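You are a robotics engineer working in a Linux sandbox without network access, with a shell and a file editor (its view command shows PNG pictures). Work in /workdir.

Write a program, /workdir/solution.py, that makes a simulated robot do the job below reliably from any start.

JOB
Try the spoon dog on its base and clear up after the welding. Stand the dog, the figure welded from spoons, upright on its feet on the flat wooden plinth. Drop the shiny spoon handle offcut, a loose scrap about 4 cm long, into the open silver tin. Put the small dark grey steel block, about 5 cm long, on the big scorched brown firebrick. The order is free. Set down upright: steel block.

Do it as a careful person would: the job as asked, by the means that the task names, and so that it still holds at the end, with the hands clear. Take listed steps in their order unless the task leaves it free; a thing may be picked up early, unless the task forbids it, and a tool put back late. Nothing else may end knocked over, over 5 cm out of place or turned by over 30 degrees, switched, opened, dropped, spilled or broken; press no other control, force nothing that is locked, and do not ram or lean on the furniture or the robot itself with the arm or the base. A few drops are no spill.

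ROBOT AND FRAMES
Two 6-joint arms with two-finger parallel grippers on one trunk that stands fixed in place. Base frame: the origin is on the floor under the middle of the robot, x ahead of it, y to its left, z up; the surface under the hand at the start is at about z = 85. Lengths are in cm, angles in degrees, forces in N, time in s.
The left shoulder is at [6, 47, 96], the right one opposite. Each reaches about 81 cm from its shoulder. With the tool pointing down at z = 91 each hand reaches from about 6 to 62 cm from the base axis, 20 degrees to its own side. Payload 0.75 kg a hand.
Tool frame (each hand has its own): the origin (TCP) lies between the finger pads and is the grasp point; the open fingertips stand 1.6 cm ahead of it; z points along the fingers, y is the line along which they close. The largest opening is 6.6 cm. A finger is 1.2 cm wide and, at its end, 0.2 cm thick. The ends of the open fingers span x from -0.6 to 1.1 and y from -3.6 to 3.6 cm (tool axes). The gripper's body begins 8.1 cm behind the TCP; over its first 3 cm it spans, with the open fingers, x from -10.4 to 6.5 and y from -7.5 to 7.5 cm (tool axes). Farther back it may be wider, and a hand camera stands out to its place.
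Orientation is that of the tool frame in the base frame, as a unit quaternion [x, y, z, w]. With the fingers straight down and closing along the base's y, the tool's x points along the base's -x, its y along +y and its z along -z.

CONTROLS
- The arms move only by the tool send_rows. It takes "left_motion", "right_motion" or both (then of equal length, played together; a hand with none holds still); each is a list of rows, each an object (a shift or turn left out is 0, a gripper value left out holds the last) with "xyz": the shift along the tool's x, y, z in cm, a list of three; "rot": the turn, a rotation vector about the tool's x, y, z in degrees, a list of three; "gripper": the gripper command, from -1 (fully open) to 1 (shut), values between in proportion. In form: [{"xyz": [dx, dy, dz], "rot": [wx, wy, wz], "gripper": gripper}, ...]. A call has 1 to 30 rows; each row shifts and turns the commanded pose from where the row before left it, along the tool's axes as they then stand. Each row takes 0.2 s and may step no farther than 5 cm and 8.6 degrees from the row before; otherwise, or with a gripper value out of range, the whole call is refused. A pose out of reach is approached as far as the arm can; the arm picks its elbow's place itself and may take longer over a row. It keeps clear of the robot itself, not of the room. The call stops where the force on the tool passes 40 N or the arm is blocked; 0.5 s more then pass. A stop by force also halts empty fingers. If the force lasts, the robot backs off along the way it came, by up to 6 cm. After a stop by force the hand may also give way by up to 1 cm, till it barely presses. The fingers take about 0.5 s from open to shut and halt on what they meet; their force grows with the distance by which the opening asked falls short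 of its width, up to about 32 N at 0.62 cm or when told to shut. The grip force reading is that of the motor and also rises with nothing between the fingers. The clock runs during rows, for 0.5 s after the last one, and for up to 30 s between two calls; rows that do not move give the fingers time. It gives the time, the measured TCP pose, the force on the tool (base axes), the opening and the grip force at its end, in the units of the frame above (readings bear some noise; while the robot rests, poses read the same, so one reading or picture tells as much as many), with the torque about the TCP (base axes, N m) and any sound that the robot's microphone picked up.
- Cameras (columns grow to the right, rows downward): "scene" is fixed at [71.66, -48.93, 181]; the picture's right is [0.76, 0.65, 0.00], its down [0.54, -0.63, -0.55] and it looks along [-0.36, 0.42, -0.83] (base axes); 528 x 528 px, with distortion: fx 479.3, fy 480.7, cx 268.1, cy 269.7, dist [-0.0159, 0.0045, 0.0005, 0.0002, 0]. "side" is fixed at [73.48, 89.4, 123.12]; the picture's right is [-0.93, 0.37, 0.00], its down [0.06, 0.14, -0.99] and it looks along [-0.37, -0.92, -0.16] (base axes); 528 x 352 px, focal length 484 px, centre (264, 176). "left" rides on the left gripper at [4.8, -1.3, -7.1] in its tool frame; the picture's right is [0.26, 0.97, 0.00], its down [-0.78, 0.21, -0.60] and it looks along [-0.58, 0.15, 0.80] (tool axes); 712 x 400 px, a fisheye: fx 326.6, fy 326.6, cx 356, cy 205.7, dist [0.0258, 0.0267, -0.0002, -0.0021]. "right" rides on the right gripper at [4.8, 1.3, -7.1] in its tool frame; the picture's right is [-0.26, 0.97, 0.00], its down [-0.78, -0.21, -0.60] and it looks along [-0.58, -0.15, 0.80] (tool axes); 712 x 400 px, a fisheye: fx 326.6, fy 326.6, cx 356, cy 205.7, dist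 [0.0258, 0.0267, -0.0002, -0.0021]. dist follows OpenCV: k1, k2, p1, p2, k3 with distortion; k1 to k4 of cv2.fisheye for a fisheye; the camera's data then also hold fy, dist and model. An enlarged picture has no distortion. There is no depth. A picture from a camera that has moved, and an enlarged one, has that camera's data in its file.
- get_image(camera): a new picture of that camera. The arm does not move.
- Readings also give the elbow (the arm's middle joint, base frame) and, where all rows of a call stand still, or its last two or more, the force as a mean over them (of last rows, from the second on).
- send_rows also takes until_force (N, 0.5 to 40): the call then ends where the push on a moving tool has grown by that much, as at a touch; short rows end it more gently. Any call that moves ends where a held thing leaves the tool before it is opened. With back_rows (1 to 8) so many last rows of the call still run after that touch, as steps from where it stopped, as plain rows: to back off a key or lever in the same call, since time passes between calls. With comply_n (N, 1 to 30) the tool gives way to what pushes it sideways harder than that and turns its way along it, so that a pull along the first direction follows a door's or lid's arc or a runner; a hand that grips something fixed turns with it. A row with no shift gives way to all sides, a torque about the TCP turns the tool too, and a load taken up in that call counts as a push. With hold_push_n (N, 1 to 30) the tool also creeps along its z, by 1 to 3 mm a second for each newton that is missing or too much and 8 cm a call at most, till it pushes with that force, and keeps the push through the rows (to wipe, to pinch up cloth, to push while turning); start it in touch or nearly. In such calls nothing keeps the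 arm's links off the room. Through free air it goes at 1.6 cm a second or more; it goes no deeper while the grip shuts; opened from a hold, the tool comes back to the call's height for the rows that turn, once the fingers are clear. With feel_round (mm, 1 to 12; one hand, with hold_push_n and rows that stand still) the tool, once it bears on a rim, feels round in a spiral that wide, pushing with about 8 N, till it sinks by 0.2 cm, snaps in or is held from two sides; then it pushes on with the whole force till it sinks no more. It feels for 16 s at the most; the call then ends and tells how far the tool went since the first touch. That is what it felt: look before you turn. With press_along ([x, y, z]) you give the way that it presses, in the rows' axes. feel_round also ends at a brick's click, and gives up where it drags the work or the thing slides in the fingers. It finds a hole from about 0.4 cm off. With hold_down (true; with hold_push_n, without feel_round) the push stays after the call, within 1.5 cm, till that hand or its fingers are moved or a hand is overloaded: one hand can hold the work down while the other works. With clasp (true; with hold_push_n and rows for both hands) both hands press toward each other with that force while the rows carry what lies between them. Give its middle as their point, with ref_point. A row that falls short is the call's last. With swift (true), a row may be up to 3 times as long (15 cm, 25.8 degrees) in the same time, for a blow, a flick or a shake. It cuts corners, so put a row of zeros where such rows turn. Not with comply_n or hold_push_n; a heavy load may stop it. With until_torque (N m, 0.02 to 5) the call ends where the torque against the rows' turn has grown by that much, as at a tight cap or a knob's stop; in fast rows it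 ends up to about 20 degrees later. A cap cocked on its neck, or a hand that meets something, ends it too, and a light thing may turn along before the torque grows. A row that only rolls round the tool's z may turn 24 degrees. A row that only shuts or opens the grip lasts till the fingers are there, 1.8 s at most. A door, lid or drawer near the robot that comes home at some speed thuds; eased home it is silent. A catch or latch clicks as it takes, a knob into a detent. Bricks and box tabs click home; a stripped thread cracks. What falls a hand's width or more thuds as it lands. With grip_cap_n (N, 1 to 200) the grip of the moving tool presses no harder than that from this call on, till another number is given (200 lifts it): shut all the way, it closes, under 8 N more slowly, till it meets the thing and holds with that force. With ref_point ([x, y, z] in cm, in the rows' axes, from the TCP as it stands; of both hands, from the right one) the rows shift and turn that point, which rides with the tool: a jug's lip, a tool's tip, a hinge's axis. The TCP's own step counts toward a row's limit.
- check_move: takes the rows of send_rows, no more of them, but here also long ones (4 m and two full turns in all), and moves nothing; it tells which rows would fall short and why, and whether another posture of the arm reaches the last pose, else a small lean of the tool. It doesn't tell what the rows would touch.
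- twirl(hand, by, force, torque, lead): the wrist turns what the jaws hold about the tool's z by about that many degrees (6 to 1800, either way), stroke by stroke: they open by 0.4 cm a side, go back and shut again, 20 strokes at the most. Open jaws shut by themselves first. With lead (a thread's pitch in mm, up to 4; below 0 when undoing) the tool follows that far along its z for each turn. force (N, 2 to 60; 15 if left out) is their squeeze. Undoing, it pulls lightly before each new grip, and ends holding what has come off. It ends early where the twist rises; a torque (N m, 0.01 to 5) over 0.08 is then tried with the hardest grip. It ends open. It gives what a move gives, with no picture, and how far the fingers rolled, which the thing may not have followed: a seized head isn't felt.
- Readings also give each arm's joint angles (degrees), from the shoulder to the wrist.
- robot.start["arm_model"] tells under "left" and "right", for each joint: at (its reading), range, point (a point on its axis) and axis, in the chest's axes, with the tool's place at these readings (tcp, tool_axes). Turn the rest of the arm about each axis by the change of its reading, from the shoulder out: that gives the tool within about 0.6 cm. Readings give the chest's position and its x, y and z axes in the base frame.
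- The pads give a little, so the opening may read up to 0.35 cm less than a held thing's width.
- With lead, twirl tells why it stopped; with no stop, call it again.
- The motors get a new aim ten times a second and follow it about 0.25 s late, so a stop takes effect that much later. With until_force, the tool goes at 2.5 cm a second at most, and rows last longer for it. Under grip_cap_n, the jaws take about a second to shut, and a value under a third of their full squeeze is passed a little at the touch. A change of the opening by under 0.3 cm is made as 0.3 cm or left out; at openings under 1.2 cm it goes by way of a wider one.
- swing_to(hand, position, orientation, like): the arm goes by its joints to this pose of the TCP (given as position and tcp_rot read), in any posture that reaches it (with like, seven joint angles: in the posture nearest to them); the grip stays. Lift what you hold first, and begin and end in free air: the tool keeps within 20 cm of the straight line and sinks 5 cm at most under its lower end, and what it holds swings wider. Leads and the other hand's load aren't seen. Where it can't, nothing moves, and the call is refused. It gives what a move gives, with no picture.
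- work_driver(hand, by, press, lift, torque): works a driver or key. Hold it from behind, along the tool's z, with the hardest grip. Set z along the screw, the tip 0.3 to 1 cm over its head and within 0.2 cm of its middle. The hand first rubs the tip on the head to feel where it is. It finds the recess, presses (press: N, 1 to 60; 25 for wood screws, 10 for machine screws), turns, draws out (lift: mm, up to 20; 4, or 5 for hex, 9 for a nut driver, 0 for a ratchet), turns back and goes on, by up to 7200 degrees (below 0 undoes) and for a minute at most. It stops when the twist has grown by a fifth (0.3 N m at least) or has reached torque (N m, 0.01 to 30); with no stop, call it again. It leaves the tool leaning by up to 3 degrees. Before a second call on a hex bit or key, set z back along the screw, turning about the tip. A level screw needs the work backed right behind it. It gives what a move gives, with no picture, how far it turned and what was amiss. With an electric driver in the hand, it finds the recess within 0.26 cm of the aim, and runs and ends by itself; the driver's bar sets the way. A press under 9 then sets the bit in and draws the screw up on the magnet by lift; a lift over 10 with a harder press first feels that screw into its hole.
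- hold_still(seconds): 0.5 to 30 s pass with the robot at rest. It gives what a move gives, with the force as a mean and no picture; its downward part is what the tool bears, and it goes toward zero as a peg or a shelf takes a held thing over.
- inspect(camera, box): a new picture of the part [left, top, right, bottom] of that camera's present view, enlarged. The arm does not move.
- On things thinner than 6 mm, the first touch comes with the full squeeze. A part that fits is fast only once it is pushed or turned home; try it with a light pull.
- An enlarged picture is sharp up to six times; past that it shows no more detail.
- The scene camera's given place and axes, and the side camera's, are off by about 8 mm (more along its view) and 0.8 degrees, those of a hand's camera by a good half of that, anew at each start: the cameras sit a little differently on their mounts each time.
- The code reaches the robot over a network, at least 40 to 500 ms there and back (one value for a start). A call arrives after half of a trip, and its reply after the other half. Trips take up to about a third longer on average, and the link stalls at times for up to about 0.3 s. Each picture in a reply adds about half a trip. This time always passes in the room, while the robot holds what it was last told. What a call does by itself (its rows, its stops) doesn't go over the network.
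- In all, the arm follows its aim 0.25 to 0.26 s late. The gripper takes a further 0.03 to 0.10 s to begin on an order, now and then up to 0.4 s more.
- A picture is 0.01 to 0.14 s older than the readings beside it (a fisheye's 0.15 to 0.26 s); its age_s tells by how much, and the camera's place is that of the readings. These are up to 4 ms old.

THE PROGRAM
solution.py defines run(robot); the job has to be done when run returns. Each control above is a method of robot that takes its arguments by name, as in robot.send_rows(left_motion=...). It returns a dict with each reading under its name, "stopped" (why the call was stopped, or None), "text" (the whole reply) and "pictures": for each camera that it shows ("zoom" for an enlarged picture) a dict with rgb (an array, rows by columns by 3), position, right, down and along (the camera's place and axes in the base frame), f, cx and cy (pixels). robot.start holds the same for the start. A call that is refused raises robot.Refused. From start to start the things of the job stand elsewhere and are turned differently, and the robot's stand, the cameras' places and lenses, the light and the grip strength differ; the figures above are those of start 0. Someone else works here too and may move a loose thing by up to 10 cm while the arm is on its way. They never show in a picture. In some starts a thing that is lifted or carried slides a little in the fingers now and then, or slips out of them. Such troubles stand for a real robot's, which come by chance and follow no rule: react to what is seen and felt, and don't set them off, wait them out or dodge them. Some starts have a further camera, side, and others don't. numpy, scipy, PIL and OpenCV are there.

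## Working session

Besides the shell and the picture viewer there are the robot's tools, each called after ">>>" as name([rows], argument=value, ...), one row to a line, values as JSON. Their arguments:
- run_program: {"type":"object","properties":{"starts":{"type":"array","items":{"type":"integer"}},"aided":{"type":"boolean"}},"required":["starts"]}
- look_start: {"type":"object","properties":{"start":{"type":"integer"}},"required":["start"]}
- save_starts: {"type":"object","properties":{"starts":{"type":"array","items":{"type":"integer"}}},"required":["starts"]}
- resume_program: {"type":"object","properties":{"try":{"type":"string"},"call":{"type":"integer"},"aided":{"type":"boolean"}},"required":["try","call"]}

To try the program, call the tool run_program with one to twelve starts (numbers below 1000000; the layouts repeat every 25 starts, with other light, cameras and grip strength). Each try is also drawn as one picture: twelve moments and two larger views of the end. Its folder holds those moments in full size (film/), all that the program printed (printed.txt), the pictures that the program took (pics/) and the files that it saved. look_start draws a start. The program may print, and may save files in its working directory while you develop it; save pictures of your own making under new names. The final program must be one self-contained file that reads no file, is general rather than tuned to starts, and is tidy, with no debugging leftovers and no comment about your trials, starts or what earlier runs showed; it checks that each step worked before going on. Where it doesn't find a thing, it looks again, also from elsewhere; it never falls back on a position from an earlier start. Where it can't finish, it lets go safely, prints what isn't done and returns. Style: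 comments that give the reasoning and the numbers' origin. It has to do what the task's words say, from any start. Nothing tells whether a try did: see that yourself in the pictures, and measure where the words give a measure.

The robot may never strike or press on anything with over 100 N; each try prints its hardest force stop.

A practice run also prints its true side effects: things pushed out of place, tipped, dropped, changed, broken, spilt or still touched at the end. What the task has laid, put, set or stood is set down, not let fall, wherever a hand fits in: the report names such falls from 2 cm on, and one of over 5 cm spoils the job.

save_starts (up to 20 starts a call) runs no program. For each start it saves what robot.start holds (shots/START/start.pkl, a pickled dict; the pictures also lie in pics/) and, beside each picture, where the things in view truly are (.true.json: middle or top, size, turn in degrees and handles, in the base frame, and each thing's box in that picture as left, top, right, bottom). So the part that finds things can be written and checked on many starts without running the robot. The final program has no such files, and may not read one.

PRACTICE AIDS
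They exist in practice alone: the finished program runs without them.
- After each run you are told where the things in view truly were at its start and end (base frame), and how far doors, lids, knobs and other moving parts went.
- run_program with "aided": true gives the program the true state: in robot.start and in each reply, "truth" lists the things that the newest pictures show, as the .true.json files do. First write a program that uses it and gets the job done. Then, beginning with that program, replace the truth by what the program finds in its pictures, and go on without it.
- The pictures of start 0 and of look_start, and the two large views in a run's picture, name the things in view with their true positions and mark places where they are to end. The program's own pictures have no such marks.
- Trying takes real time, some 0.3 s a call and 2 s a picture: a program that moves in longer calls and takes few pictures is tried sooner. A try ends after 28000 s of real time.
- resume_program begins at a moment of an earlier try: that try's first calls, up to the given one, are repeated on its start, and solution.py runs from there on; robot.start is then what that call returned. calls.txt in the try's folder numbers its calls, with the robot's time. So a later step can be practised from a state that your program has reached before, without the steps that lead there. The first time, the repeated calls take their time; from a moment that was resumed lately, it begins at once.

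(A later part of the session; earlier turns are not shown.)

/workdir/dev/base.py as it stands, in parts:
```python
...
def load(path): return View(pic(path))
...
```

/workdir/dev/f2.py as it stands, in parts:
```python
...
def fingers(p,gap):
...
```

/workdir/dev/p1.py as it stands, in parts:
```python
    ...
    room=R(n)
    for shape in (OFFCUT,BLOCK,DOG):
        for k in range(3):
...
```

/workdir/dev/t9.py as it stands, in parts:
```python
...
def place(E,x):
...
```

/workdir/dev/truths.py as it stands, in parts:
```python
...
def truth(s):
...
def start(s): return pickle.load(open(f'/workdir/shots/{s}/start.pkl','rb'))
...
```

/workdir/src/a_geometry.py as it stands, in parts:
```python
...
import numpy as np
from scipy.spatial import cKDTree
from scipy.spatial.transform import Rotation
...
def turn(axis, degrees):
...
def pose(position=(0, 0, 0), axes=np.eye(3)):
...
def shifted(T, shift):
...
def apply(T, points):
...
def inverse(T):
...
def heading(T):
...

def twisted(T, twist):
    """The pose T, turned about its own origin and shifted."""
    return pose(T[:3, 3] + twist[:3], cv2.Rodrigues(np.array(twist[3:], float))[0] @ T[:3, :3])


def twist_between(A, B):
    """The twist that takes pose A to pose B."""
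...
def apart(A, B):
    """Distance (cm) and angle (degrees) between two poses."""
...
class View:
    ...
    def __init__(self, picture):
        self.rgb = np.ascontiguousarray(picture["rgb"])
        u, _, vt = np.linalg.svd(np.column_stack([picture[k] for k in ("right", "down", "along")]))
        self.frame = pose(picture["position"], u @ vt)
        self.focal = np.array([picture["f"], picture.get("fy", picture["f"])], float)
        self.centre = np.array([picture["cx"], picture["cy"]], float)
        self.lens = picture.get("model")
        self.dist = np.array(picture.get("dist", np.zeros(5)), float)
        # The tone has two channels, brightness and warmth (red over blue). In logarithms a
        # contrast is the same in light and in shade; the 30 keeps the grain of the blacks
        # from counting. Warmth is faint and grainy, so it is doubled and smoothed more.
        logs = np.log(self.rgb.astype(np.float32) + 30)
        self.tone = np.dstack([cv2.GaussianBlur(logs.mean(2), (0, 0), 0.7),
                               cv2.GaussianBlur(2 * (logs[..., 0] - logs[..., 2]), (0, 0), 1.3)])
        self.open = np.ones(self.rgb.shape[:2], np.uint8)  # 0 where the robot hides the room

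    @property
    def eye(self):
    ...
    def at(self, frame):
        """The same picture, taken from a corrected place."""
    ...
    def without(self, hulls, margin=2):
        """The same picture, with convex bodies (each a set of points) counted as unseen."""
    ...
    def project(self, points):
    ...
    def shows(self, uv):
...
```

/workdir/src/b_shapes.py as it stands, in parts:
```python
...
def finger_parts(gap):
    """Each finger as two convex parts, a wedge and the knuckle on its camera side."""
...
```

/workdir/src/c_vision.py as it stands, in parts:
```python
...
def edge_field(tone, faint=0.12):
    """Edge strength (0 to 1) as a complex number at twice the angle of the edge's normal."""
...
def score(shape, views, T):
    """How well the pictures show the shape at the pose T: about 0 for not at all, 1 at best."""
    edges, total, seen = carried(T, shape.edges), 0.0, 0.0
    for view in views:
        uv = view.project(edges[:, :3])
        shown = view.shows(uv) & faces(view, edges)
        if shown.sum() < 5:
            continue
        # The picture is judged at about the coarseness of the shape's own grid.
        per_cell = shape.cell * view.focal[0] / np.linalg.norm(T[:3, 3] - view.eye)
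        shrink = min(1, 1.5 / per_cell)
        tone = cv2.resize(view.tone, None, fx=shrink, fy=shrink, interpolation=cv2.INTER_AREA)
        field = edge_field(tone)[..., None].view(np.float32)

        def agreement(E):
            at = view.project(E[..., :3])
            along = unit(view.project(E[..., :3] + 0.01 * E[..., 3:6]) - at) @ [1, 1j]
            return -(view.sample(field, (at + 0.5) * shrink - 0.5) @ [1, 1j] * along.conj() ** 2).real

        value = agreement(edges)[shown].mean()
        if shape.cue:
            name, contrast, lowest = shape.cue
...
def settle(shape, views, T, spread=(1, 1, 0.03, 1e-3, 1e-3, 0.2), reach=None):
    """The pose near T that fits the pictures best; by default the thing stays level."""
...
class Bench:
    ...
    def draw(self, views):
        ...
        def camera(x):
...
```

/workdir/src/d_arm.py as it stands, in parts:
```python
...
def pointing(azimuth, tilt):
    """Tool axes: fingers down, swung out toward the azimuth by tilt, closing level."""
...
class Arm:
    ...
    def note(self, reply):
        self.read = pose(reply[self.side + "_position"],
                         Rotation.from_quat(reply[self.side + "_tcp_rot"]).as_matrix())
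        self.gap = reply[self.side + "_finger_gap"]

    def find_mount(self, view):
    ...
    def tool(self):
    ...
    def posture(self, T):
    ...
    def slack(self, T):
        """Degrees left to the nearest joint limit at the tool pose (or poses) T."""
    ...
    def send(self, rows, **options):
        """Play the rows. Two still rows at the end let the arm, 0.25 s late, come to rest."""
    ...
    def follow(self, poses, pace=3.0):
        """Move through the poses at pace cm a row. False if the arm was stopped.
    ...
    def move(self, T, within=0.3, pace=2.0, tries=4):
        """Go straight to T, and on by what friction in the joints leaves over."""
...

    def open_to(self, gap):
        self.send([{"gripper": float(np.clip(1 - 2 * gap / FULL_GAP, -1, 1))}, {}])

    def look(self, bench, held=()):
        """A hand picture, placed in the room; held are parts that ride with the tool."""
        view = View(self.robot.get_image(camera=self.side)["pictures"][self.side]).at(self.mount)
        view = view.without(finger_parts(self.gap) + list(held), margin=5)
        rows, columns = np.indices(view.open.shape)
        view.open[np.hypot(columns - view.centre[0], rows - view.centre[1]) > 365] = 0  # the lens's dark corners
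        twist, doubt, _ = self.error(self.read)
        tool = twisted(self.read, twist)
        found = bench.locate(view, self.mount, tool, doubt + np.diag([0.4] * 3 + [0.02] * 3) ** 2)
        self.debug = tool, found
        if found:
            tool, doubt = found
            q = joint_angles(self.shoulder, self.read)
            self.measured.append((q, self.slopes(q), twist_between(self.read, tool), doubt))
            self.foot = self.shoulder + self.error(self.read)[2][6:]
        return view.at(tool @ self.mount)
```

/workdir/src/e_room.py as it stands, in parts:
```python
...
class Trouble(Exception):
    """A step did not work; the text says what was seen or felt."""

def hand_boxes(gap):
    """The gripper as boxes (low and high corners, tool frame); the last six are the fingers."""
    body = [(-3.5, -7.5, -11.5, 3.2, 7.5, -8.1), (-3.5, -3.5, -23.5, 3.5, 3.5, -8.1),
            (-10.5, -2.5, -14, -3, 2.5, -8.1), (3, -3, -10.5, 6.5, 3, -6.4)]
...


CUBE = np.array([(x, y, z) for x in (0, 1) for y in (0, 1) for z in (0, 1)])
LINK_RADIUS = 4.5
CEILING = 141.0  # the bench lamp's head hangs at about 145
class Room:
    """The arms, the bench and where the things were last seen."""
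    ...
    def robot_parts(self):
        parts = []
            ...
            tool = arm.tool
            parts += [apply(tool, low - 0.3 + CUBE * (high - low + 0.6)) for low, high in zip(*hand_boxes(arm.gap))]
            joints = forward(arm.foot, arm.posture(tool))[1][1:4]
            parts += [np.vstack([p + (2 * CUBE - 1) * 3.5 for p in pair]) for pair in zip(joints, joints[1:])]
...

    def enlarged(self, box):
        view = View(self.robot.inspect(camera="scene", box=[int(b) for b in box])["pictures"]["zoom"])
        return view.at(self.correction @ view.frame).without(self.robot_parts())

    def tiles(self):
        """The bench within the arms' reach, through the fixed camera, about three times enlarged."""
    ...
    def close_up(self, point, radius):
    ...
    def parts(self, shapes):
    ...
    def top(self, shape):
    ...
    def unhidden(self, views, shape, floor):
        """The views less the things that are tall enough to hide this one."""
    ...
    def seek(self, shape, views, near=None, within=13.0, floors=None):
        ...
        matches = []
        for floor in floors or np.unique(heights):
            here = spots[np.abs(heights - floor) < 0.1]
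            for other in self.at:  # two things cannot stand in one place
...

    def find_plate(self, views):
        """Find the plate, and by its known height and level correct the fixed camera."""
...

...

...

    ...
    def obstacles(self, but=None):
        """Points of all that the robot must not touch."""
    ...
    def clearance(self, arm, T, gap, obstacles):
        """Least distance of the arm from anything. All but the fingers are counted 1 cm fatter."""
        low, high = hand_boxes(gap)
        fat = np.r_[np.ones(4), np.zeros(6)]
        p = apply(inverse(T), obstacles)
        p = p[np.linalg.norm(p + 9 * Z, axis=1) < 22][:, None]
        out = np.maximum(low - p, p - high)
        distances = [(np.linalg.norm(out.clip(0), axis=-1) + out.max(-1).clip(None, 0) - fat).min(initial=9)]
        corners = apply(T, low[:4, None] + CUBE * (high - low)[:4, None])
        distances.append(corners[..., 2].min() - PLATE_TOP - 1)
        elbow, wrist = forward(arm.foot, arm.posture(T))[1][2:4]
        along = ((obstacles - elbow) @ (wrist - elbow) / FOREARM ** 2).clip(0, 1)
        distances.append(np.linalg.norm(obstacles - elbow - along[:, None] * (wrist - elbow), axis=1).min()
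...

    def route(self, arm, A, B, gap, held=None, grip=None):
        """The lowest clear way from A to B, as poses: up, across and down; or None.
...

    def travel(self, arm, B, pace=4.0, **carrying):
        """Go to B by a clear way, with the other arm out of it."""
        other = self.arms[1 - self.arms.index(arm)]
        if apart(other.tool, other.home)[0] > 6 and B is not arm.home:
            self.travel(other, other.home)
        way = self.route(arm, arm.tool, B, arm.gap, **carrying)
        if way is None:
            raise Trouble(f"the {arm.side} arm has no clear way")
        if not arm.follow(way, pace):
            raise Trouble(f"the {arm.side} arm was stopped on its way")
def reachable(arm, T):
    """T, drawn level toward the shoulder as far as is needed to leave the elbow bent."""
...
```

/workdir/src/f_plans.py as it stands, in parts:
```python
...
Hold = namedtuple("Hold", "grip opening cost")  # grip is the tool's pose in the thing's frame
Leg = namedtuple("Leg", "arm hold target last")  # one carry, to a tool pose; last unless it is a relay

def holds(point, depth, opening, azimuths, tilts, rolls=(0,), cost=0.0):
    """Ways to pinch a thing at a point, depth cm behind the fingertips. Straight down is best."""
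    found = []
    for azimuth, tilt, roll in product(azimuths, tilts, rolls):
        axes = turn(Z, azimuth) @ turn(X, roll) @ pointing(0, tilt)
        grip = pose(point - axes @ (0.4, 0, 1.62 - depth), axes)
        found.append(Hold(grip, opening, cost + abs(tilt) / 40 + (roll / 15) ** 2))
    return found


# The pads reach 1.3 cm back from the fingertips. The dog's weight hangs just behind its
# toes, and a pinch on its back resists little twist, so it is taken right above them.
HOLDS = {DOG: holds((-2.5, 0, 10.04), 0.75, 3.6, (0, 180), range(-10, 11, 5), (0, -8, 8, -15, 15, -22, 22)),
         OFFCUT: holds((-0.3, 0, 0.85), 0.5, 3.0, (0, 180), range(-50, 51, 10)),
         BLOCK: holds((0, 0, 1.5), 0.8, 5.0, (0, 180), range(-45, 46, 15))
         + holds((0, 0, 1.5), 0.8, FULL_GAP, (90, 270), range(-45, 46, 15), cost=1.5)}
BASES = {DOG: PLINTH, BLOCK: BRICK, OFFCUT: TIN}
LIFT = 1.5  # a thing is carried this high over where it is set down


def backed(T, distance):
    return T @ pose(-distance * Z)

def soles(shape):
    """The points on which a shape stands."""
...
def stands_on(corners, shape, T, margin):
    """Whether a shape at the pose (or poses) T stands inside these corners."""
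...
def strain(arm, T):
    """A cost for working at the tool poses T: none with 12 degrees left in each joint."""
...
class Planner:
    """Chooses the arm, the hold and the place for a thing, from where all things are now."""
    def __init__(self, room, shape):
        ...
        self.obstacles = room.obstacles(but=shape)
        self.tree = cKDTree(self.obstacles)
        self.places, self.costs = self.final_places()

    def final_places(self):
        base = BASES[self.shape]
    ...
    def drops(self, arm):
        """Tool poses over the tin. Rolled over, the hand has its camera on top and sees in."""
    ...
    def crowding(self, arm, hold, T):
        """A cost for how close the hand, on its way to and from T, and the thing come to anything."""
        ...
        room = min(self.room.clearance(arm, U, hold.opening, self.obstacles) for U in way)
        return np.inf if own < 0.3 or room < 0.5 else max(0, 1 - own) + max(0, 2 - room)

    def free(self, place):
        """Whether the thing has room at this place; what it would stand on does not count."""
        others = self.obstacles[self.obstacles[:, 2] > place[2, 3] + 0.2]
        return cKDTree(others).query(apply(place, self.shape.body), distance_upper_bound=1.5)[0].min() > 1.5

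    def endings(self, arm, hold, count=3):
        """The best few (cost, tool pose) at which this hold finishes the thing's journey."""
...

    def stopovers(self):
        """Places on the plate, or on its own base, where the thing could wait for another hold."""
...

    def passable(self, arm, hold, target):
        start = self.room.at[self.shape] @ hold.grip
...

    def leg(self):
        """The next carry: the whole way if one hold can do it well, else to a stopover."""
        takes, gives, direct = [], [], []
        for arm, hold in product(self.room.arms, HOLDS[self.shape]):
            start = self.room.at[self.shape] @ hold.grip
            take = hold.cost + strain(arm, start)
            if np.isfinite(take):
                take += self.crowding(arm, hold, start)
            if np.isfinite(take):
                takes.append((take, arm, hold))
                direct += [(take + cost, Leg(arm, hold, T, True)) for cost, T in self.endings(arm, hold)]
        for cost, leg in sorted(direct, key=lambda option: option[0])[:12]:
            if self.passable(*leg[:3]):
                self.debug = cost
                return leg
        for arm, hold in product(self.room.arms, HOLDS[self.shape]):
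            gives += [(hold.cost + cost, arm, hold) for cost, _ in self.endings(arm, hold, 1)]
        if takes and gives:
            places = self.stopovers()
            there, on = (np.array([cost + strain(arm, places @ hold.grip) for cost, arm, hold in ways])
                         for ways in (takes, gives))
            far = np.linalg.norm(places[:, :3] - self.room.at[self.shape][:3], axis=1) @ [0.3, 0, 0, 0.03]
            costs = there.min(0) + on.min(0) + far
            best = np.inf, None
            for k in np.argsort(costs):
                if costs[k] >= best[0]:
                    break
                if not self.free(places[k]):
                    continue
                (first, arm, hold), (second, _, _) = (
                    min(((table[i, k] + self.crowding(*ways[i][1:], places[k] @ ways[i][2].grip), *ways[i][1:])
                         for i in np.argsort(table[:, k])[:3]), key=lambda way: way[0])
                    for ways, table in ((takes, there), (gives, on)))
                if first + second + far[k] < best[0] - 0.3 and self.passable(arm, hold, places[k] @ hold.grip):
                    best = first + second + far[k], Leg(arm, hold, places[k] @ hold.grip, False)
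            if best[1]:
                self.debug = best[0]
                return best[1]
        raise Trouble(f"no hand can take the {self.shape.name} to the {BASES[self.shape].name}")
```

```bash
cd /workdir && python3 - <<'E'
p='src/a_geometry.py'; s=open(p).read()
s=s.replace("from scipy.spatial import cKDTree","from scipy.spatial import ConvexHull, cKDTree")
open(p,'w').write(s)
p='src/e_room.py'; s=open(p).read()
a=s.index('def hand_boxes'); b=s.index('LINK_RADIUS = 4.5')
s=s[:a]+'''CUBE = np.array(list(product((0, 1), repeat=3)))
# The gripper's body as boxes in the tool frame: finger rail, wrist, motor and camera.
BOXES = np.array([(-3.5, -7.5, -11.5, 3.2, 7.5, -8.1), (-3.5, -3.5, -23.5, 3.5, 3.5, -8.1),
                  (-10.5, -2.5, -14, -3, 2.5, -8.1), (3, -3, -10.5, 6.5, 3, -6.4)])
BODY = BOXES[:, None, :3] + CUBE * (BOXES[:, 3:] - BOXES[:, :3])[:, None]
FINGER_FACES = [ConvexHull(part).equations for part in finger_parts(0)[1::2]]
'''+s[b:]
s=s.replace('''            parts += [apply(tool, low - 0.3 + CUBE * (high - low + 0.6)) for low, high in zip(*hand_boxes(arm.gap))]
''','''            parts += [apply(tool, part) for part in list(BODY) + finger_parts(arm.gap)]
''')
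s=s.replace("without(self.robot_parts())","without(self.robot_parts(), margin=6)")
a=s.index('        low, high = hand_boxes(gap)'); b=s.index('        distances.append(corners[..., 2].min()')
s=s[:a]+'''        p = apply(inverse(T), obstacles)
        p = p[np.linalg.norm(p + 9 * Z, axis=1) < 22]
        out = np.maximum(BOXES[:, :3] - p[:, None], p[:, None] - BOXES[:, 3:])
        distances = [(np.linalg.norm(out.clip(0), axis=-1) + out.max(-1).clip(None, 0)).min(initial=9) - 1]
        p[:, 1] = np.abs(p[:, 1]) - gap / 2
        distances += [(p @ planes[:, :3].T + planes[:, 3]).max(1).min(initial=9) for planes in FINGER_FACES]
        corners = apply(T, BODY)
'''+s[b:]
open(p,'w').write(s)
p='src/f_plans.py'; s=open(p).read()
a=s.index('def holds('); b=s.index('BASES =')
s=s[:a]+'''def holds(point, depth, opening, azimuths, tilts, rolls=(0,), cost=0.0):
    """Ways to pinch a thing at a point, depth cm behind the fingertips. Straight down is best."""
    found = []
    for azimuth, tilt, roll in product(azimuths, tilts, rolls):
        axes = turn(Z, azimuth) @ turn(X, roll) @ pointing(0, tilt)
        grip = pose(point - axes @ (0.4, 0, 1.62 - depth), axes)
        tips = apply(grip, np.vstack(finger_parts(opening)))[:, 2].min()
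        awry = abs(np.sin(np.radians(2 * azimuth)))
        found.append(Hold(shifted(grip, max(0, 0.1 - tips) * Z), opening, cost + abs(tilt) / 40 + (roll / 15) ** 2 + awry))
    return found


# The pads reach 1.3 cm back from the fingertips. The dog's weight hangs just behind its
# toes, and a pinch on its back resists little twist, so it is taken right above them.
# The offcut may lie close to the brick: the jaws open little, and may come a bit askew.
HOLDS = {DOG: holds((-2.5, 0, 10.04), 0.75, 3.6, (0, 180), range(-10, 11, 5), (0, -8, 8, -15, 15, -22, 22)),
         OFFCUT: [hold for point, cost in (((-0.2, 0, 0.85), 0), ((0.5, 0, 0.75), 0.4)) for hold in holds(
             point, 0.55, 2.3, (0, 180, -12, 12, 168, 192), range(-30, 31, 15), (0, -9, 9), cost)],
         BLOCK: holds((0, 0, 1.5), 0.8, 5.0, (0, 180), range(-45, 46, 15))
         + holds((0, 0, 1.5), 0.8, FULL_GAP, (90, 270), range(-45, 46, 15), cost=1.5)}
'''+s[b:]
s=s.replace("return np.inf if own < 0.3 or room < 0.5 else max(0, 1 - own) + max(0, 2 - room)","return np.inf if min(own, room) < 0.25 else 2 * (max(0, 0.9 - own) + max(0, 0.9 - room)) + max(0, 2 - room) / 2")
open(p,'w').write(s)
E
cd dev; sed -i 's/for shape in (OFFCUT,BLOCK,DOG):/for shape in [eval(x) for x in os.environ.get("S","OFFCUT,BLOCK,DOG").split(",")]:/' p1.py; S=OFFCUT python3 p1.py 0 8 10
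```

```text
 0 offcut right az  -0 roll  -9 tilt  15 cost 5.3 -> [ 1.  -0.2 13.6] 140 [  -0.   38. -145.] 4.0s
 8 offcut left  az  -0 roll  -9 tilt  -0 cost 5.7 RELAY [26.2 11.2 87. ] 45 [   3.   51. -108.] 91.8s
 8 offcut right az 180 roll   0 tilt -15 cost 2.5 -> [ 0.4  0.5 13.1] 30 [  -0.   39. -160.] 17.9s
10 offcut left  az  -0 roll  -9 tilt  -0 cost 4.4 -> [ 0.1 -0.6 13.1] 71 [  -0.   24. -160.] 13.2s
```

```bash
cd /workdir && python3 - <<'E'
p='src/f_plans.py'; s=open(p).read()
a=s.index('    def endings('); b=s.index('    def stopovers(')
s=s[:a]+'''    def endings(self, arm, hold):
        """The best three (cost, tool pose) at which this hold finishes the thing's journey."""
        key = arm.side, (None if self.places is None else id(hold))  # over the tin, one hold is like another
        if key not in self.known:
            targets, costs = self.drops(arm) if self.places is None else (self.places @ hold.grip, self.costs)
            turning = np.abs(arm.posture(targets) - arm.posture(self.room.at[self.shape] @ hold.grip))[:, 5]
            costs = costs + strain(arm, targets) + turning / 300
            found = [(np.inf, None)] * 3
            for k in np.argsort(costs)[:40]:
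                if costs[k] < found[-1][0] - 0.3 and self.free(targets[k] @ inverse(hold.grip)):
                    found = cheapest(found + [(costs[k] + self.crowding(arm, hold, targets[k]), targets[k])])[:3]
            self.known[key] = [ending for ending in found if ending[1] is not None]
        return self.known[key]

'''+s[b:]
a=s.index('    def leg(')
s=s[:a]+'''    def leg(self):
        """The next carry: the whole way if one hold can do it, else to a stopover."""
        ways = list(product(self.room.arms, HOLDS[self.shape]))
        takes = [(hold.cost + strain(arm, self.start(hold)), arm, hold) for arm, hold in ways]
        takes = cheapest((cost + self.crowding(arm, hold, self.start(hold)), arm, hold)
                         for cost, arm, hold in takes if np.isfinite(cost))
        takes = [take for take in takes if np.isfinite(take[0])]
        direct = cheapest((take + cost, Leg(arm, hold, T, True))
                          for take, arm, hold in takes for cost, T in self.endings(arm, hold))
        for cost, leg in direct[:12]:
            if self.passable(leg):
                self.debug = cost
                return leg
        gives = cheapest((hold.cost + cost, arm, hold) for arm, hold in ways for cost, _ in self.endings(arm, hold)[:1])
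        leg = self.relay(takes[:24], gives[:40]) if takes and gives else None
        if leg is None:
            raise Trouble(f"no hand can take the {self.shape.name} to the {BASES[self.shape].name}")
        return leg

    def relay(self, takes, gives):
        """The leg to the stopover that suits best both a hold that brings and one that fetches."""
        places = self.stopovers()
        tables = [np.array([cost + strain(arm, places @ hold.grip) for cost, arm, hold in ways]) for ways in (takes, gives)]
        far = np.linalg.norm(places[:, :3] - self.room.at[self.shape][:3], axis=1) @ [0.3, 0, 0, 0.03]
        costs = tables[0].min(0) + tables[1].min(0) + far
        best, least = None, np.inf
        for k in np.argsort(costs)[:400]:
            if costs[k] < least - 0.5 and self.free(places[k]):
                (first, arm, hold), (second, _, _) = (
                    cheapest((table[i, k] + self.crowding(*ways[i][1:], places[k] @ ways[i][2].grip), *ways[i][1:])
                             for i in np.argsort(table[:, k])[:3])[0] for ways, table in zip((takes, gives), tables))
                leg = Leg(arm, hold, places[k] @ hold.grip, False)
                if first + second + far[k] < least - 0.3 and self.passable(leg):
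                    best, least = leg, first + second + far[k]
        self.debug = least
        return best


'''
a=s.index('    def passable('); b=s.index('    def leg(')
s=s[:a]+'''    def start(self, hold):
        return self.room.at[self.shape] @ hold.grip

    def passable(self, leg):
        A, B = (shifted(T, LIFT * Z) for T in (self.start(leg.hold), leg.target))
        return self.room.route(leg.arm, A, B, 2.0, self.shape, leg.hold.grip) is not None

'''+s[b:]
s=s.replace('''        self.tree = cKDTree(self.obstacles)
        self.places, self.costs = self.final_places()
''','''        self.places, self.costs = self.final_places()
        self.known = {}
''')
s=s.replace('''        others = self.obstacles[self.obstacles[:, 2] > place[2, 3] + 0.2]
        return cKDTree(others).query(apply(place, self.shape.body), distance_upper_bound=1.5)[0].min() > 1.5
''','''        others = apply(inverse(place), self.obstacles[self.obstacles[:, 2] > place[2, 3] + 0.2])
        return np.isinf(self.body.query(others, distance_upper_bound=1.5)[0]).all()
''').replace("        self.known = {}\n","        self.body, self.known = cKDTree(shape.body), {}\n")
s=s.replace('''def soles(shape):''','''def cheapest(options):
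    return sorted(options, key=lambda option: option[0])


def soles(shape):''')
open(p,'w').write(s)
E
cd dev; (S=OFFCUT python3 p1.py $(seq 0 12) > /tmp/a.txt 2>&1 &  S=OFFCUT python3 p1.py $(seq 13 24) > /tmp/b.txt 2>&1; wait); cat /tmp/a.txt /tmp/b.txt; python3 p1.py 1 2
```

```text
 0 offcut right az  -0 roll  -9 tilt  15 cost 5.3 -> [ 1.  -0.2 13.6] 140 [  -0.   38. -145.] 1.3s
 1 offcut left  az  -0 roll  -9 tilt  -0 cost 6.1 -> [ 0.6  0.4 13.2] 169 [-65.  42. -86.] 1.0s
 2 offcut left  az  -0 roll  -9 tilt  -0 cost 4.9 -> [ 0.6  0.4 13.2] -93 [ -50.   45. -137.] 0.9s
 3 offcut right az  -0 roll  -9 tilt  15 cost 5.9 -> [-1.   0.1 14. ] 44 [ 35.  31. 119.] 1.2s
 4 offcut left  az  -0 roll  -9 tilt  -0 cost 4.2 -> [-0.6 -0.  13.1] -29 [ -37.   30. -117.] 0.9s
 5 offcut left  az  -0 roll  -9 tilt  -0 cost 4.1 -> [ 0.5 -0.3 13.1] 120 [ -36.   30. -118.] 0.9s
 6 offcut left  az  -0 roll  -9 tilt  -0 cost 3.6 -> [ 0.4  0.3 13. ] 166 [  -0.   34. -145.] 0.8s
 7 offcut left  az  -0 roll  -9 tilt  -0 cost 3.8 -> [-0.2 -0.4 13. ] 12 [  -0.   37. -145.] 0.9s
 8 offcut left  az  -0 roll  -9 tilt  -0 cost 6.0 RELAY [26.2 11.2 87. ] 75 [   8.   54. -143.] 6.7s
 8 offcut right az  -0 roll   0 tilt  15 cost 2.8 -> [ 0.4  0.5 13.2] -66 [  0.  39. 145.] 1.2s
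 9 offcut left  az  -0 roll  -9 tilt  -0 cost 4.3 -> [ 0.2  0.3 12.9] -170 [  -0.   55. -145.] 0.9s
10 offcut left  az  -0 roll  -9 tilt  -0 cost 4.4 -> [ 0.1 -0.6 13.1] 71 [  -0.   24. -160.] 0.8s
11 offcut left  az  -0 roll  -9 tilt  -0 cost 4.2 -> [-0.3 -0.5 13.1] 25 [ -37.   30. -116.] 0.8s
12 offcut right az  -0 roll  -9 tilt  15 cost 5.3 -> [ 1.   0.3 13.7] -119 [  0.  36. 145.] 1.2s
13 offcut right az  -0 roll  -9 tilt  15 cost 5.6 -> [-1.1  0.  13.7] 44 [  0.  40. 145.] 1.2s
14 offcut left  az  -0 roll  -9 tilt  -0 cost 4.2 -> [ 0.1  0.6 13.1] -128 [ -35.   31. -119.] 0.9s
15 offcut left  az  -0 roll  -9 tilt  -0 cost 4.7 -> [-0.6  0.2 13.2] 40 [ -53.   44. -134.] 0.9s
16 offcut right az  -0 roll  -9 tilt  15 cost 5.3 -> [-0.3  1.  13.7] -32 [  0.  38. 145.] 1.2s
17 offcut right az  -0 roll  -9 tilt  15 cost 5.0 -> [-0.2 -1.  13.6] 48 [  -0.   31. -145.] 1.1s
18 offcut left  az  -0 roll  -9 tilt  -0 cost 4.4 -> [-0.3  0.3 13. ] -67 [ -22.   44. -131.] 0.9s
19 offcut right az  -0 roll  -9 tilt  15 cost 5.4 -> [-1.   0.3 13.6] -46 [  -0.   39. -145.] 1.2s
20 offcut left  az  -0 roll  -9 tilt  -0 cost 4.5 -> [-0.4 -0.3 13. ] 16 [  -0.   39. -160.] 1.0s
21 offcut right az  -0 roll  -9 tilt  15 cost 5.8 -> [-0.1  1.1 13.7] -41 [  0.  40. 145.] 1.2s
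22 offcut left  az  -0 roll  -9 tilt  -0 cost 4.1 -> [ 0.4 -0.3 13. ] 121 [  -0.   40. -160.] 0.9s
23 offcut left  az  -0 roll  -9 tilt  -0 cost 5.4 -> [ 0.3 -0.4 13. ] -88 [  -0.   42. -160.] 1.0s
24 offcut left  az  -0 roll  -9 tilt  -0 cost 4.2 -> [-0.1  0.6 13.1] -107 [ -36.   31. -118.] 0.8s
 1 offcut left  az  -0 roll  -9 tilt  -0 cost 6.1 -> [ 0.6  0.4 13.2] 169 [-65.  42. -86.] 0.9s
 1  block left  az  -0 roll   0 tilt -15 cost 1.8 -> [2.  0.7 2.9] -45 [ 6. 91. 23.] 1.2s
 1 on dog left  az  -0 roll  -8 tilt  -0 cost 1.3 RELAY [38.8  2.2 87. ] 30 [ -1.  84. -86.] 3.6s
 1 on dog right az  -0 roll   8 tilt  10 cost 0.5 -> [ 0.  -0.   2.5] 0 [ 3. 72. 27.] 0.3s
 2 offcut left  az  -0 roll  -9 tilt  -0 cost 4.9 -> [ 0.6  0.4 13.2] -93 [ -50.   45. -137.] 0.9s
 2  block left  az  -0 roll   0 tilt  15 cost 1.6 -> [2.  0.7 2.9] -45 [-7. 50. 24.] 2.6s
 2 on dog left  az  -0 roll  -8 tilt  -0 cost 0.8 RELAY [33.8 -1.2 87. ] 15 [ -2.  84. -76.] 5.7s
 2 on dog right az  -0 roll   0 tilt  -0 cost 0.0 -> [0.  0.  2.5] 0 [ 0. 82. 49.] 0.6s
```

```bash
cd /workdir && python3 - <<'E'
p='src/a_geometry.py'; s=open(p).read()
s=s.replace('''def twisted(T, twist):''','''def lean(T):
    return np.degrees(np.arccos(min(T[2, 2], 1)))


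def twisted(T, twist):''')
s=s.replace('''  # 0 where the robot hides the room
''','''  # 0 where the robot hides the room
        self.shrunk = {}
''')
open(p,'w').write(s)
p='src/c_vision.py'; s=open(p).read()
s=s.replace('''        shrink = min(1, 1.5 / per_cell)
        tone = cv2.resize(view.tone, None, fx=shrink, fy=shrink, interpolation=cv2.INTER_AREA)
        field = edge_field(tone)[..., None].view(np.float32)
''','''        shrink = 2 ** min(0, np.round(3 * np.log2(1.5 / per_cell)) / 3)
        if shrink not in view.shrunk:
            tone = cv2.resize(view.tone, None, fx=shrink, fy=shrink, interpolation=cv2.INTER_AREA)
            view.shrunk[shrink] = tone, edge_field(tone)[..., None].view(np.float32)
        tone, field = view.shrunk[shrink]
''')
open(p,'w').write(s)
p='src/d_arm.py'; s=open(p).read()
s=s.replace('''        self.gap = reply[self.side + "_finger_gap"]
''','''        self.gap, self.squeeze = reply[self.side + "_finger_gap"], reply[self.side + "_grip_force"]
''')
s=s.replace('''    def look(self, bench, held=()):
        """A hand picture, placed in the room; held are parts that ride with the tool."""''','''    def shut(self):
        """Shut in one go: orders in small steps leave the grip slack."""
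        self.send([{"gripper": 1}, {}])

    @property
    def holding(self):
        return self.gap > 0.3 and self.squeeze > 8

    def look(self, bench):
        """A hand picture, placed in the room."""''').replace("finger_parts(self.gap) + list(held), margin=5","finger_parts(self.gap), margin=5")
open(p,'w').write(s)
p='src/e_room.py'; s=open(p).read()
s=s.replace('''    def find_plate(self, views):''','''    def review(self, shapes, views):
        """Look for those things again whose places are in view. Returns the ones seen."""
        seen = []
        for shape in sorted(shapes, key=lambda shape: -shape.radius):  # the big ones hide the others
            T = self.at[shape]
            shown = max(view.shows(view.project(apply(T, shape.edges[:, :3]))).mean()
                        for view in self.unhidden(views, shape, T[2, 3]))
            if shown > 0.3 and self.seek(shape, views, T, floors=[T[2, 3]]):
                seen.append(shape)
        return seen

    def find_plate(self, views):''')
s=s.replace('''                here = spots''','''                here = spots''')
s=s.replace('''        for floor in floors or np.unique(heights):
            here = spots[np.abs(heights - floor) < 0.1]''','''        for floor in floors or np.unique(heights):
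            here = spots[np.abs(heights - floor) < 0.3]''')
s=s.replace('''    def travel(self, arm, B, pace=4.0, **carrying):
        """Go to B by a clear way, with the other arm out of it."""
        other = self.arms[1 - self.arms.index(arm)]
        if apart(other.tool, other.home)[0] > 6 and B is not arm.home:
            self.travel(other, other.home)
        way = self.route(arm, arm.tool, B, arm.gap, **carrying)
        if way is None:
            raise Trouble(f"the {arm.side} arm has no clear way")
        if not arm.follow(way, pace):''','''    def travel(self, arm, B, held=None, grip=None):
        """Go to B by a clear way, with the other arm out of it; slowly with a load."""
        other = self.arms[1 - self.arms.index(arm)]
        if apart(other.tool, other.home)[0] > 6 and B is not arm.home:
            self.travel(other, other.home)
        way = self.route(arm, arm.tool, B, arm.gap, held, grip)
        if way is None:
            raise Trouble(f"the {arm.side} arm has no clear way")
        if not arm.follow(way, 1.5 if held else 3.0):''')
open(p,'w').write(s)
E
cat > src/g_job.py <<'E'
# ----------------------------------------------------------------------- job

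PINCH = pose((0.4, 0, 0.9))  # the middle of the pads, in the tool frame


class Job:
    def __init__(self, robot):
        self.room = Room(robot)
        self.binned = False

    # ---- finding

    def survey(self):
        room = self.room
        for arm in room.arms:  # out of the fixed camera's way, well above everything
            arm.follow([arm.home], 4)
        views = room.find_plate(room.tiles())
        if views is None:
            raise Trouble("the welding plate is not in sight")
        for shape, floor in ((TIN, BENCH), (DOG, PLATE_TOP), (PLINTH, PLATE_TOP), (BRICK, PLATE_TOP)):
            room.seek(shape, views, floors=[floor])
        room.bench.draw([view.without(room.parts(room.at)) for view in views])
        for arm, T in self.lookouts()[:2]:
            room.travel(arm, T)
            views.append(arm.look(room.bench))
        for shape in (BLOCK, OFFCUT):
            room.seek(shape, views, floors=[PLATE_TOP])

    def lookouts(self):
        """Hand poses above everything from which to look over the bench, the most useful first."""
        middle = self.room.bench.plate[:3, 3]
        spots = [(-12, -10, 0, 0), (-12, 16, 0, 0), (-16, 4, 0, 0), (-10, 28, -40, 0), (-10, -22, 40, 0),
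                 (0, 14, 0, 15), (0, -10, 0, 15), (12, 16, 0, 30), (12, -12, 0, 30)]
        found = []
        for k, (x, y, azimuth, tilt) in enumerate(spots):
            arm = self.room.arms[1 - k if k < 2 else int(middle[1] + y < 0)]
            found.append((arm, reachable(arm, pose(middle + (x, y, 26), pointing(azimuth, tilt)))))
        return found

    def find(self, shape, near=None):
        """Look for a thing from one place after another."""
        room = self.room
        room.at.pop(shape, None)
        for arm, T in self.lookouts():
            room.travel(arm, T)
            views = [arm.look(room.bench)] + room.tiles()
            if near is not None and room.seek(shape, views, near) or room.seek(shape, views):
                return
        raise Trouble(f"the {shape.name} is nowhere to be seen")

    def views(self, arm, radius=24):
        """What the hand sees, and the fixed camera round the fingers."""
        hand = arm.look(self.room.bench)
        return [self.room.close_up(arm.tool[:3, 3] - 3 * Z, radius), hand]

    def in_fingers(self, arm, shape, grip, views):
        """Where a thing is that was last held by this grip; it may have slid or swung since."""
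        pinch, T = arm.tool @ PINCH, arm.tool @ inverse(grip)
        guesses = [pinch @ pose(slide * X, turn(Y, angle)) @ inverse(pinch) @ T
                   for slide, angle in product((-1, 0, 1), range(-42, 43, 3))]
        guesses = sorted(guesses, key=lambda guess: -score(shape, views, guess))[:3] + [T]
        fits = [settle(shape, views, guess, (0.5, 0.5, 0.5, 0.06, 0.06, 0.06)) for guess in guesses]
        best, T = max(((score(shape, views, fit), fit) for fit in fits), key=lambda match: match[0])
        self.debug = best
        return T if best > 0.7 * shape.enough else None

    # ---- handling

    def take(self, shape, leg):
        """Come up to the thing in stages, looking at each, and pinch it."""
        room, (arm, hold, _, _) = self.room, leg
        planned = dict(room.at)
        arm.open_to(hold.opening)
        room.travel(arm, reachable(arm, backed(room.at[shape] @ hold.grip, 7)))
        for stage, distance in enumerate((3, 0, 0, 0, 0)):
            seen = room.review(room.at if stage < 2 else [shape], self.views(arm))
            moved = [other for other in seen if np.linalg.norm((room.at[other] - planned[other])[:3, 3]) > 1.2]
            if shape not in seen:
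                raise Lost(shape)
            if moved:
                raise Trouble(f"the {moved[0].name} is not where it was")
            room.at[shape] = facing_like(shape, room.at[shape], planned[shape])
            aim = backed(room.at[shape] @ hold.grip, distance)
            off = (inverse(arm.tool) @ aim)[:3, 3]
            if stage >= 2 and (np.abs(off) < (0.4, 0.3, 0.25)).all():
                break
            if not arm.move(aim, 0.3 if distance else 0.18, 0.7):
                raise Trouble(f"the hand was stopped near the {shape.name}")
        grip = inverse(room.at[shape]) @ arm.tool
        arm.shut()
        if not arm.holding:
            raise Trouble(f"the fingers closed past the {shape.name}")
        return grip

    def carry(self, shape, arm, grip, target):
        try:
            self.room.travel(arm, target, shape, grip)
        finally:
            self.room.at[shape] = arm.tool @ inverse(grip)
        if not arm.holding:
            raise Lost(shape)

    def drop(self, leg, grip):
        """Let the offcut fall into the tin."""
        room, arm, target = self.room, leg.arm, leg.target
        for _ in range(4):
            tin = room.at[TIN]
            self.carry(OFFCUT, arm, grip, target)
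            if TIN not in room.review([TIN], self.views(arm)):
                raise Lost(TIN)
            target = shifted(target, (room.at[TIN] - tin)[:3, 3])
            if apart(arm.tool, target)[0] < 0.8:
                break
        arm.open_to(4)
        self.views(arm)
        del room.at[OFFCUT]
        self.binned = True

    def set_down(self, shape, leg, grip):
        """Stand the thing where the leg ends."""
        room, arm = self.room, leg.arm
        place = leg.target @ inverse(leg.hold.grip)
        for _ in range(6):
            # The dog's weight is so near its toes that it falls on its nose if let go 2 degrees
            # off level either way. Brought down heels first, it is pressed flat between the pads.
            pinch = pose(apply(grip, PINCH[:3, 3]))
            rest = place @ pinch @ pose(axes=turn(Y, -2.5 * (shape is DOG))) @ inverse(pinch) @ grip
            self.carry(shape, arm, grip, shifted(rest, LIFT * Z))
            views = self.views(arm)
            T = self.in_fingers(arm, shape, grip, views)
            if T is None:
                raise Trouble(f"the {shape.name} is not seen in the hand")
            room.at[shape], before, grip = T, grip, inverse(T) @ arm.tool
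            base = room.at[BASES[shape]]
            room.review([other for other in room.at if other is not shape], views)
            if leg.last:
                place = facing_like(BASES[shape], room.at[BASES[shape]], base) @ inverse(base) @ place
            if apart(base, room.at[BASES[shape]])[0] > 0.6 or apart(before, grip)[0] > 0.6 or apart(before, grip)[1] > 1.5:
                continue
            rest = place @ pinch @ pose(axes=turn(Y, -2.5 * (shape is DOG))) @ inverse(pinch) @ grip
            arm.move(shifted(rest, 0.8 * Z), 0.25, 0.4, 2)
            arm.press(rest)
            T = self.in_fingers(arm, shape, grip, self.views(arm))
            if T is not None and lean(T) < (1.5 if shape is DOG else 8) and T[2, 3] < place[2, 3] + 0.4:
                break
        else:
            raise Trouble(f"the {shape.name} does not come to rest level")
        arm.open_to(leg.hold.opening)
        room.at[shape] = pose(np.r_[T[:2, 3], place[2, 3]], turn(Z, heading(T)))
        self.views(arm)
        self.withdraw(arm)
        if shape not in room.review([shape], self.views(arm)):
            raise Lost(shape)

    def withdraw(self, arm):
        arm.follow([backed(arm.tool, 3), reachable(arm, backed(arm.tool, 7))], 1.0)

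    def done(self, shape):
        if shape is OFFCUT:
            return self.binned
        base, at = BASES[shape], self.room.at
        return (shape in at and base in at and abs(at[shape][2, 3] - self.room.top(base)) < 0.5
                and stands_on(self.room.parts([base])[0], shape, at[shape], 0.3))

    def deliver(self, shape):
        room = self.room
        for _ in range(5):
            for needed in (BASES[shape], shape):
                if needed not in room.at:
                    self.find(needed)
            if self.done(shape):
                return
            leg = Planner(room, shape).leg()
            try:
                grip = self.take(shape, leg)
                if shape is OFFCUT and leg.last:
                    self.drop(leg, grip)
                    return
                self.set_down(shape, leg, grip)
            except Trouble as trouble:
                print(trouble)
                leg.arm.open_to(leg.hold.opening)
                self.withdraw(leg.arm)
                if isinstance(trouble, Lost):
                    self.find(trouble.shape, room.at[trouble.shape])


class Lost(Trouble):
    def __init__(self, shape):
        super().__init__(f"the {shape.name} is not where it should be")
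        self.shape = shape


def facing_like(shape, T, earlier):
    """T, or T turned end for end if the shape looks the same that way and it was so before."""
    if shape in (BLOCK, PLINTH, OFFCUT) and T[:3, 0] @ earlier[:3, 0] < 0:
        return T @ pose(axes=turn(Z, 180))
    return T


def run(robot):
    job = Job(robot)
    job.survey()
    for shape in (OFFCUT, BLOCK, DOG):
        try:
            job.deliver(shape)
        except Trouble as trouble:
            print(trouble)
    for arm in job.room.arms:
        job.room.travel(arm, arm.home)
    for shape in (OFFCUT, BLOCK, DOG):
        print(f"{shape.name}: {'done' if job.done(shape) else 'NOT done'}")
E
python3 - <<'E'
p='/workdir/src/d_arm.py'; s=open(p).read()
s=s.replace('''    def open_to(self, gap):''','''    def press(self, T):
        """Sink to T and on until something holds the tool up.

        Friction swamps the force readings, but the soft joints give about 14 N a cm, so an
        aim half a centimetre too deep is a light press, and the tool is seen to stay behind.
        """
        down, deep = self.read[2, :3] * -1, 0.5
        self.follow([shifted(T, -deep * Z)], 0.15)
        for _ in range(3):
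            height = self.read[2, 3]
            if self.tool[2, 3] - (T[2, 3] - deep) > 0.3 and self.tool[2, 3] < T[2, 3] + 0.15:
                break
            self.send([{"xyz": (0.15 * down).tolist()}] * 2)
            deep += 0.3
            if height - self.read[2, 3] < 0.08 and deep > 1:
                break

    def open_to(self, gap):''')
open(p,'w').write(s)
E
cat > dev/log.py <<'E'


# ---- dev logging
import pickle, time, traceback, sys
np.set_printoptions(precision=2,suppress=True,linewidth=200)
_run=run
NAMES={DOG:('spoon dog',180),BLOCK:('steel block',90),OFFCUT:('spoon handle offcut',180),PLINTH:('wooden plinth',0),BRICK:('scorched firebrick',90),TIN:('quench tin',0)}
class Spy:
    def __init__(s,robot): s.r=robot; s.start=robot.start; s.Refused=robot.Refused; s.n=0; s.truth={t['name']:t for t in robot.start.get('truth',[])}; s.t=0
    def __getattr__(s,name):
        def call(**k):
            r=getattr(s.r,name)(**k); s.n+=1; s.t=r.get('t',s.t)
            for t in r.get('truth') or []: s.truth[t['name']]=t
            for p in (r.get('pictures') or {}).values(): p['n']=s.n
            if r.get('stopped') or 'out of reach' in r['text']: L('   STOP',r['text'].split('\n')[0][:160], r.get('stopped'))
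            snd=[l for l in r['text'].split('\n') if 'sound' in l.lower() or 'heard' in l.lower() or 'thud' in l.lower()]
            if snd: L('   SOUND',snd,[k for k in r if 'sound' in k])
            return r
        return call
def L(*a): print(f'[{SPY.n}]',*a,file=OUT,flush=True)
def wrap(cls,name,after):
    f=getattr(cls,name)
    def g(*a,**k):
        r=f(*a,**k); after(r,*a,**k); return r
    setattr(cls,name,g)
def run(robot):
    global SPY,OUT
    SPY=Spy(robot); OUT=open('out.txt','w'); rec=[]; W=[np.eye(4)]
    def tr(shape):
        t=SPY.truth.get(NAMES[shape][0])
        return '' if not t else f"| true {apply(W[0],t['centre'])} yaw {(t['yaw']+NAMES[shape][1]+heading(W[0])+180)%360-180:.0f} tilt {t['tilt']}"
    def vi(r,v,p): v.n=p.get('n',0); v.kind='zoom' if not p.get('model') else 'hand'
    wrap(View,'__init__',vi)
    def pack(views): return [(v.n,v.kind,v.frame,np.packbits(v.open),v.open.shape) for v in views]
    def plate(r,room,views):
        L('plate',[round(m[0],2) for m in room.debug[:2]])
        if r and 'welding plate' in SPY.truth:
            W[0]=room.bench.plate@inverse(pose(np.array(SPY.truth['welding plate']['centre'])+Z))
        rec.append(('plate',room.bench and room.bench.plate,W[0]))
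    wrap(Room,'find_plate',plate)
    def seek(r,room,shape,views,near=None,*a,**k):
        m=room.debug; T=m[0][1] if m else np.eye(4)
        other=max([s for s,U in m if np.linalg.norm((U-T)[:3,3])>1.5],default=0)
        moved=near is None or np.linalg.norm((T-near)[:3,3])>0.6
        if moved or not r or shape in FOCUS: L('  seek',shape.name,bool(r),round(m[0][0],2) if m else None,'2nd',round(other,2),T[:3,3],round(heading(T)),tr(shape))
        rec.append(('seek',shape.name,pack(views),near,k.get('floors'),{s.name:T for s,T in room.at.items()},SPY.truth.get(NAMES[shape][0]),bool(r),m[:1]))
    FOCUS=[]
    wrap(Room,'seek',seek)
    def look(r,arm,bench):
        g,f=arm.debug; e=twist_between(g,f[0]) if f else None
        L(' look',arm.side,tuple(map(int,getattr(bench,'debug',(0,0)))),*((e[:3],np.degrees(e[3:]).round(1)) if f else ('NO FIX',)))
    wrap(Arm,'look',look)
    wrap(Arm,'move',lambda r,arm,T,*a,**k:L(' move',r,'left',(inverse(arm.tool)@T)[:3,3],round(apart(arm.tool,T)[1],1)))
    wrap(Arm,'press',lambda r,arm,T:L(' press left',twist_between(arm.tool,T)[:3],'gap',arm.gap,arm.reply[arm.side+'_force']))
    wrap(Arm,'shut',lambda r,arm:L(' shut gap',arm.gap,arm.squeeze))
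    wrap(Room,'travel',lambda r,room,arm,B,*a,**k:L('travel',arm.side,B[:3,3],'left',twist_between(arm.tool,B)[:3],'gap',arm.gap))
    def inf(r,job,arm,shape,grip,views):
        d=twist_between(inverse(grip),inverse(arm.tool)@r) if r is not None else np.zeros(6)
        L('  in fingers',round(job.debug,2),*((r[:3,3],'pitch',round(-np.degrees(np.arcsin(r[2,0])),1),'roll',round(np.degrees(np.arcsin(r[2,1])),1),'slip',d[:3],np.degrees(d[3:]).round(1)) if r is not None else ('NONE',)),tr(shape))
        rec.append(('fingers',shape.name,pack(views),arm.tool,grip,r,SPY.truth.get(NAMES[shape][0])))
    wrap(Job,'in_fingers',inf)
    def leg(r,pl):
        R=r.hold.grip[:3,:3]; FOCUS[:]=[pl.shape]
        L('PLAN',pl.shape.name,r.arm.side,f'az{np.degrees(np.arctan2(-R[0,1],R[1,1])):.0f} roll{np.degrees(np.arcsin(R[2,1])):.0f} tilt{np.degrees(np.arctan2(-R[2,0],-R[2,2])):.0f} cost {pl.debug:.1f}','last' if r.last else 'RELAY',r.target[:3,3])
    wrap(Planner,'leg',leg)
    wrap(Trouble,'__init__',lambda r,t,*a:L('TROUBLE',t))
    try: _run(SPY)
    except Exception: L(traceback.format_exc()); raise
    finally: pickle.dump(rec,open('rec.pkl','wb')); L('end t',SPY.t); OUT.close()
E
./build.sh dev/log.py
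```

```text
(no output)
```

>>> run_program(starts=[0], aided=true)

```text
start 0: the program ran to its end; ended at 552 s after 268 calls; force stops 0; side effects: none; picture: runs/016_start0/film.png
truly, at the start (base frame, cm): spoon dog middle [43.6, -12.2, 96.2], turned -152.0 degrees; wooden plinth middle [40.0, -33.6, 88.2], turned -172.0 degrees; spoon handle offcut middle [30.4, 9.5, 87.5], turned -112.0 degrees; quench tin middle [72.0, -18.6, 90.7], turned 3.0 degrees; steel block middle [25.6, -5.9, 88.2], turned -11.0 degrees; scorched firebrick middle [41.9, 6.8, 88.5], turned -90.0 degrees; bent spoon leg middle [32.9, 36.7, 91.1], turned -80.0 degrees; welding plate middle [38.8, -15.3, 86.0], turned -90.0 degrees; teaspoon middle [31.5, 51.0, 85.4], turned -90.0 degrees; teaspoon middle [39.9, 48.5, 85.4], turned -93.0 degrees; bent spoon leg middle [37.6, 29.5, 91.1], turned -110.0 degrees; teaspoon middle [44.6, 48.0, 85.4], turned -86.0 degrees; spoon handle middle [34.1, 62.5, 85.4], turned to 0.0 degrees (shut 0.0, open 90.0); spoon handle middle [39.2, 61.5, 85.4], turned to 0.0 degrees (shut 0.0, open 90.0); spoon handle middle [44.8, 61.5, 85.4], turned to 0.0 degrees (shut 0.0, open 90.0); earth clamp lever middle [26.3, 20.0, 89.8], turned to -1.0 degrees (shut 0.0, open 22.0)
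truly, at the end (base frame, cm): spoon dog middle [49.0, -9.3, 92.3], turned -148.0 degrees; wooden plinth middle [40.0, -33.6, 88.2], turned -172.0 degrees; spoon handle offcut middle [70.0, -20.0, 85.9], turned -48.0 degrees; quench tin middle [71.5, -19.5, 90.7], turned -1.0 degrees; steel block middle [25.6, -5.9, 88.2], turned -11.0 degrees; scorched firebrick middle [41.9, 6.6, 88.5], turned -89.0 degrees; teaspoon middle [31.5, 51.0, 85.4], turned -90.0 degrees; bent spoon leg middle [32.9, 36.7, 91.1], turned -80.0 degrees; teaspoon middle [39.9, 48.5, 85.4], turned -93.0 degrees; spoon handle middle [34.1, 62.5, 85.4], turned to 0.0 degrees (shut 0.0, open 90.0); spoon handle middle [39.2, 61.5, 85.4], turned to 0.0 degrees (shut 0.0, open 90.0); bent spoon leg middle [37.6, 29.5, 91.1], turned -110.0 degrees; teaspoon middle [44.6, 48.0, 85.4], turned -86.0 degrees; spoon handle middle [44.8, 61.5, 85.4], turned to 0.0 degrees (shut 0.0, open 90.0); earth clamp lever middle [26.3, 20.0, 89.8], turned to -1.0 degrees (shut 0.0, open 22.0); tablespoon middle [34.0, 73.4, 85.5], turned -89.0 degrees
truly, parts that move: spoon handle turns from 0 (shut) to 90 (open) degrees: 0 at the start, 0 to 0 on the way, 0 at the end; spoon handle turns from 0 (shut) to 90 (open) degrees: 0 at the start, 0 to 0 on the way, 0 at the end; spoon handle turns from 0 (shut) to 90 (open) degrees: 0 at the start, 0 to 0 on the way, 0 at the end; earth clamp lever turns from 0 (shut) to 22 (open) degrees: -1 at the start, -1.1 to -1 on the way, -1 at the end; lamp head turns from 0 (shut) to 60 (open) degrees: 0 at the start, 0 to 0 on the way, 0 at the end; lamp arm turns from 0 (shut) to 35 (open) degrees: 0 at the start, 0 to 0 on the way, 0 at the end; spoon handle turns from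 0 (shut) to 90 (open) degrees: 0 at the start, 0 to 0 on the way, 0 at the end; top bench drawer slides from 0 (shut) to 380 (open) mm: 0 at the start, 0 to 0 on the way, 0 at the end
the offcut is not where it should be
the steel block is not where it should be
the steel block is not where it should be
the steel block is not where it should be
the steel block is not where it should be
the steel block is not where it should be
the spoon dog is not where it should be
the spoon dog is nowhere to be seen
offcut: done
steel block: NOT done
spoon dog: NOT done
```

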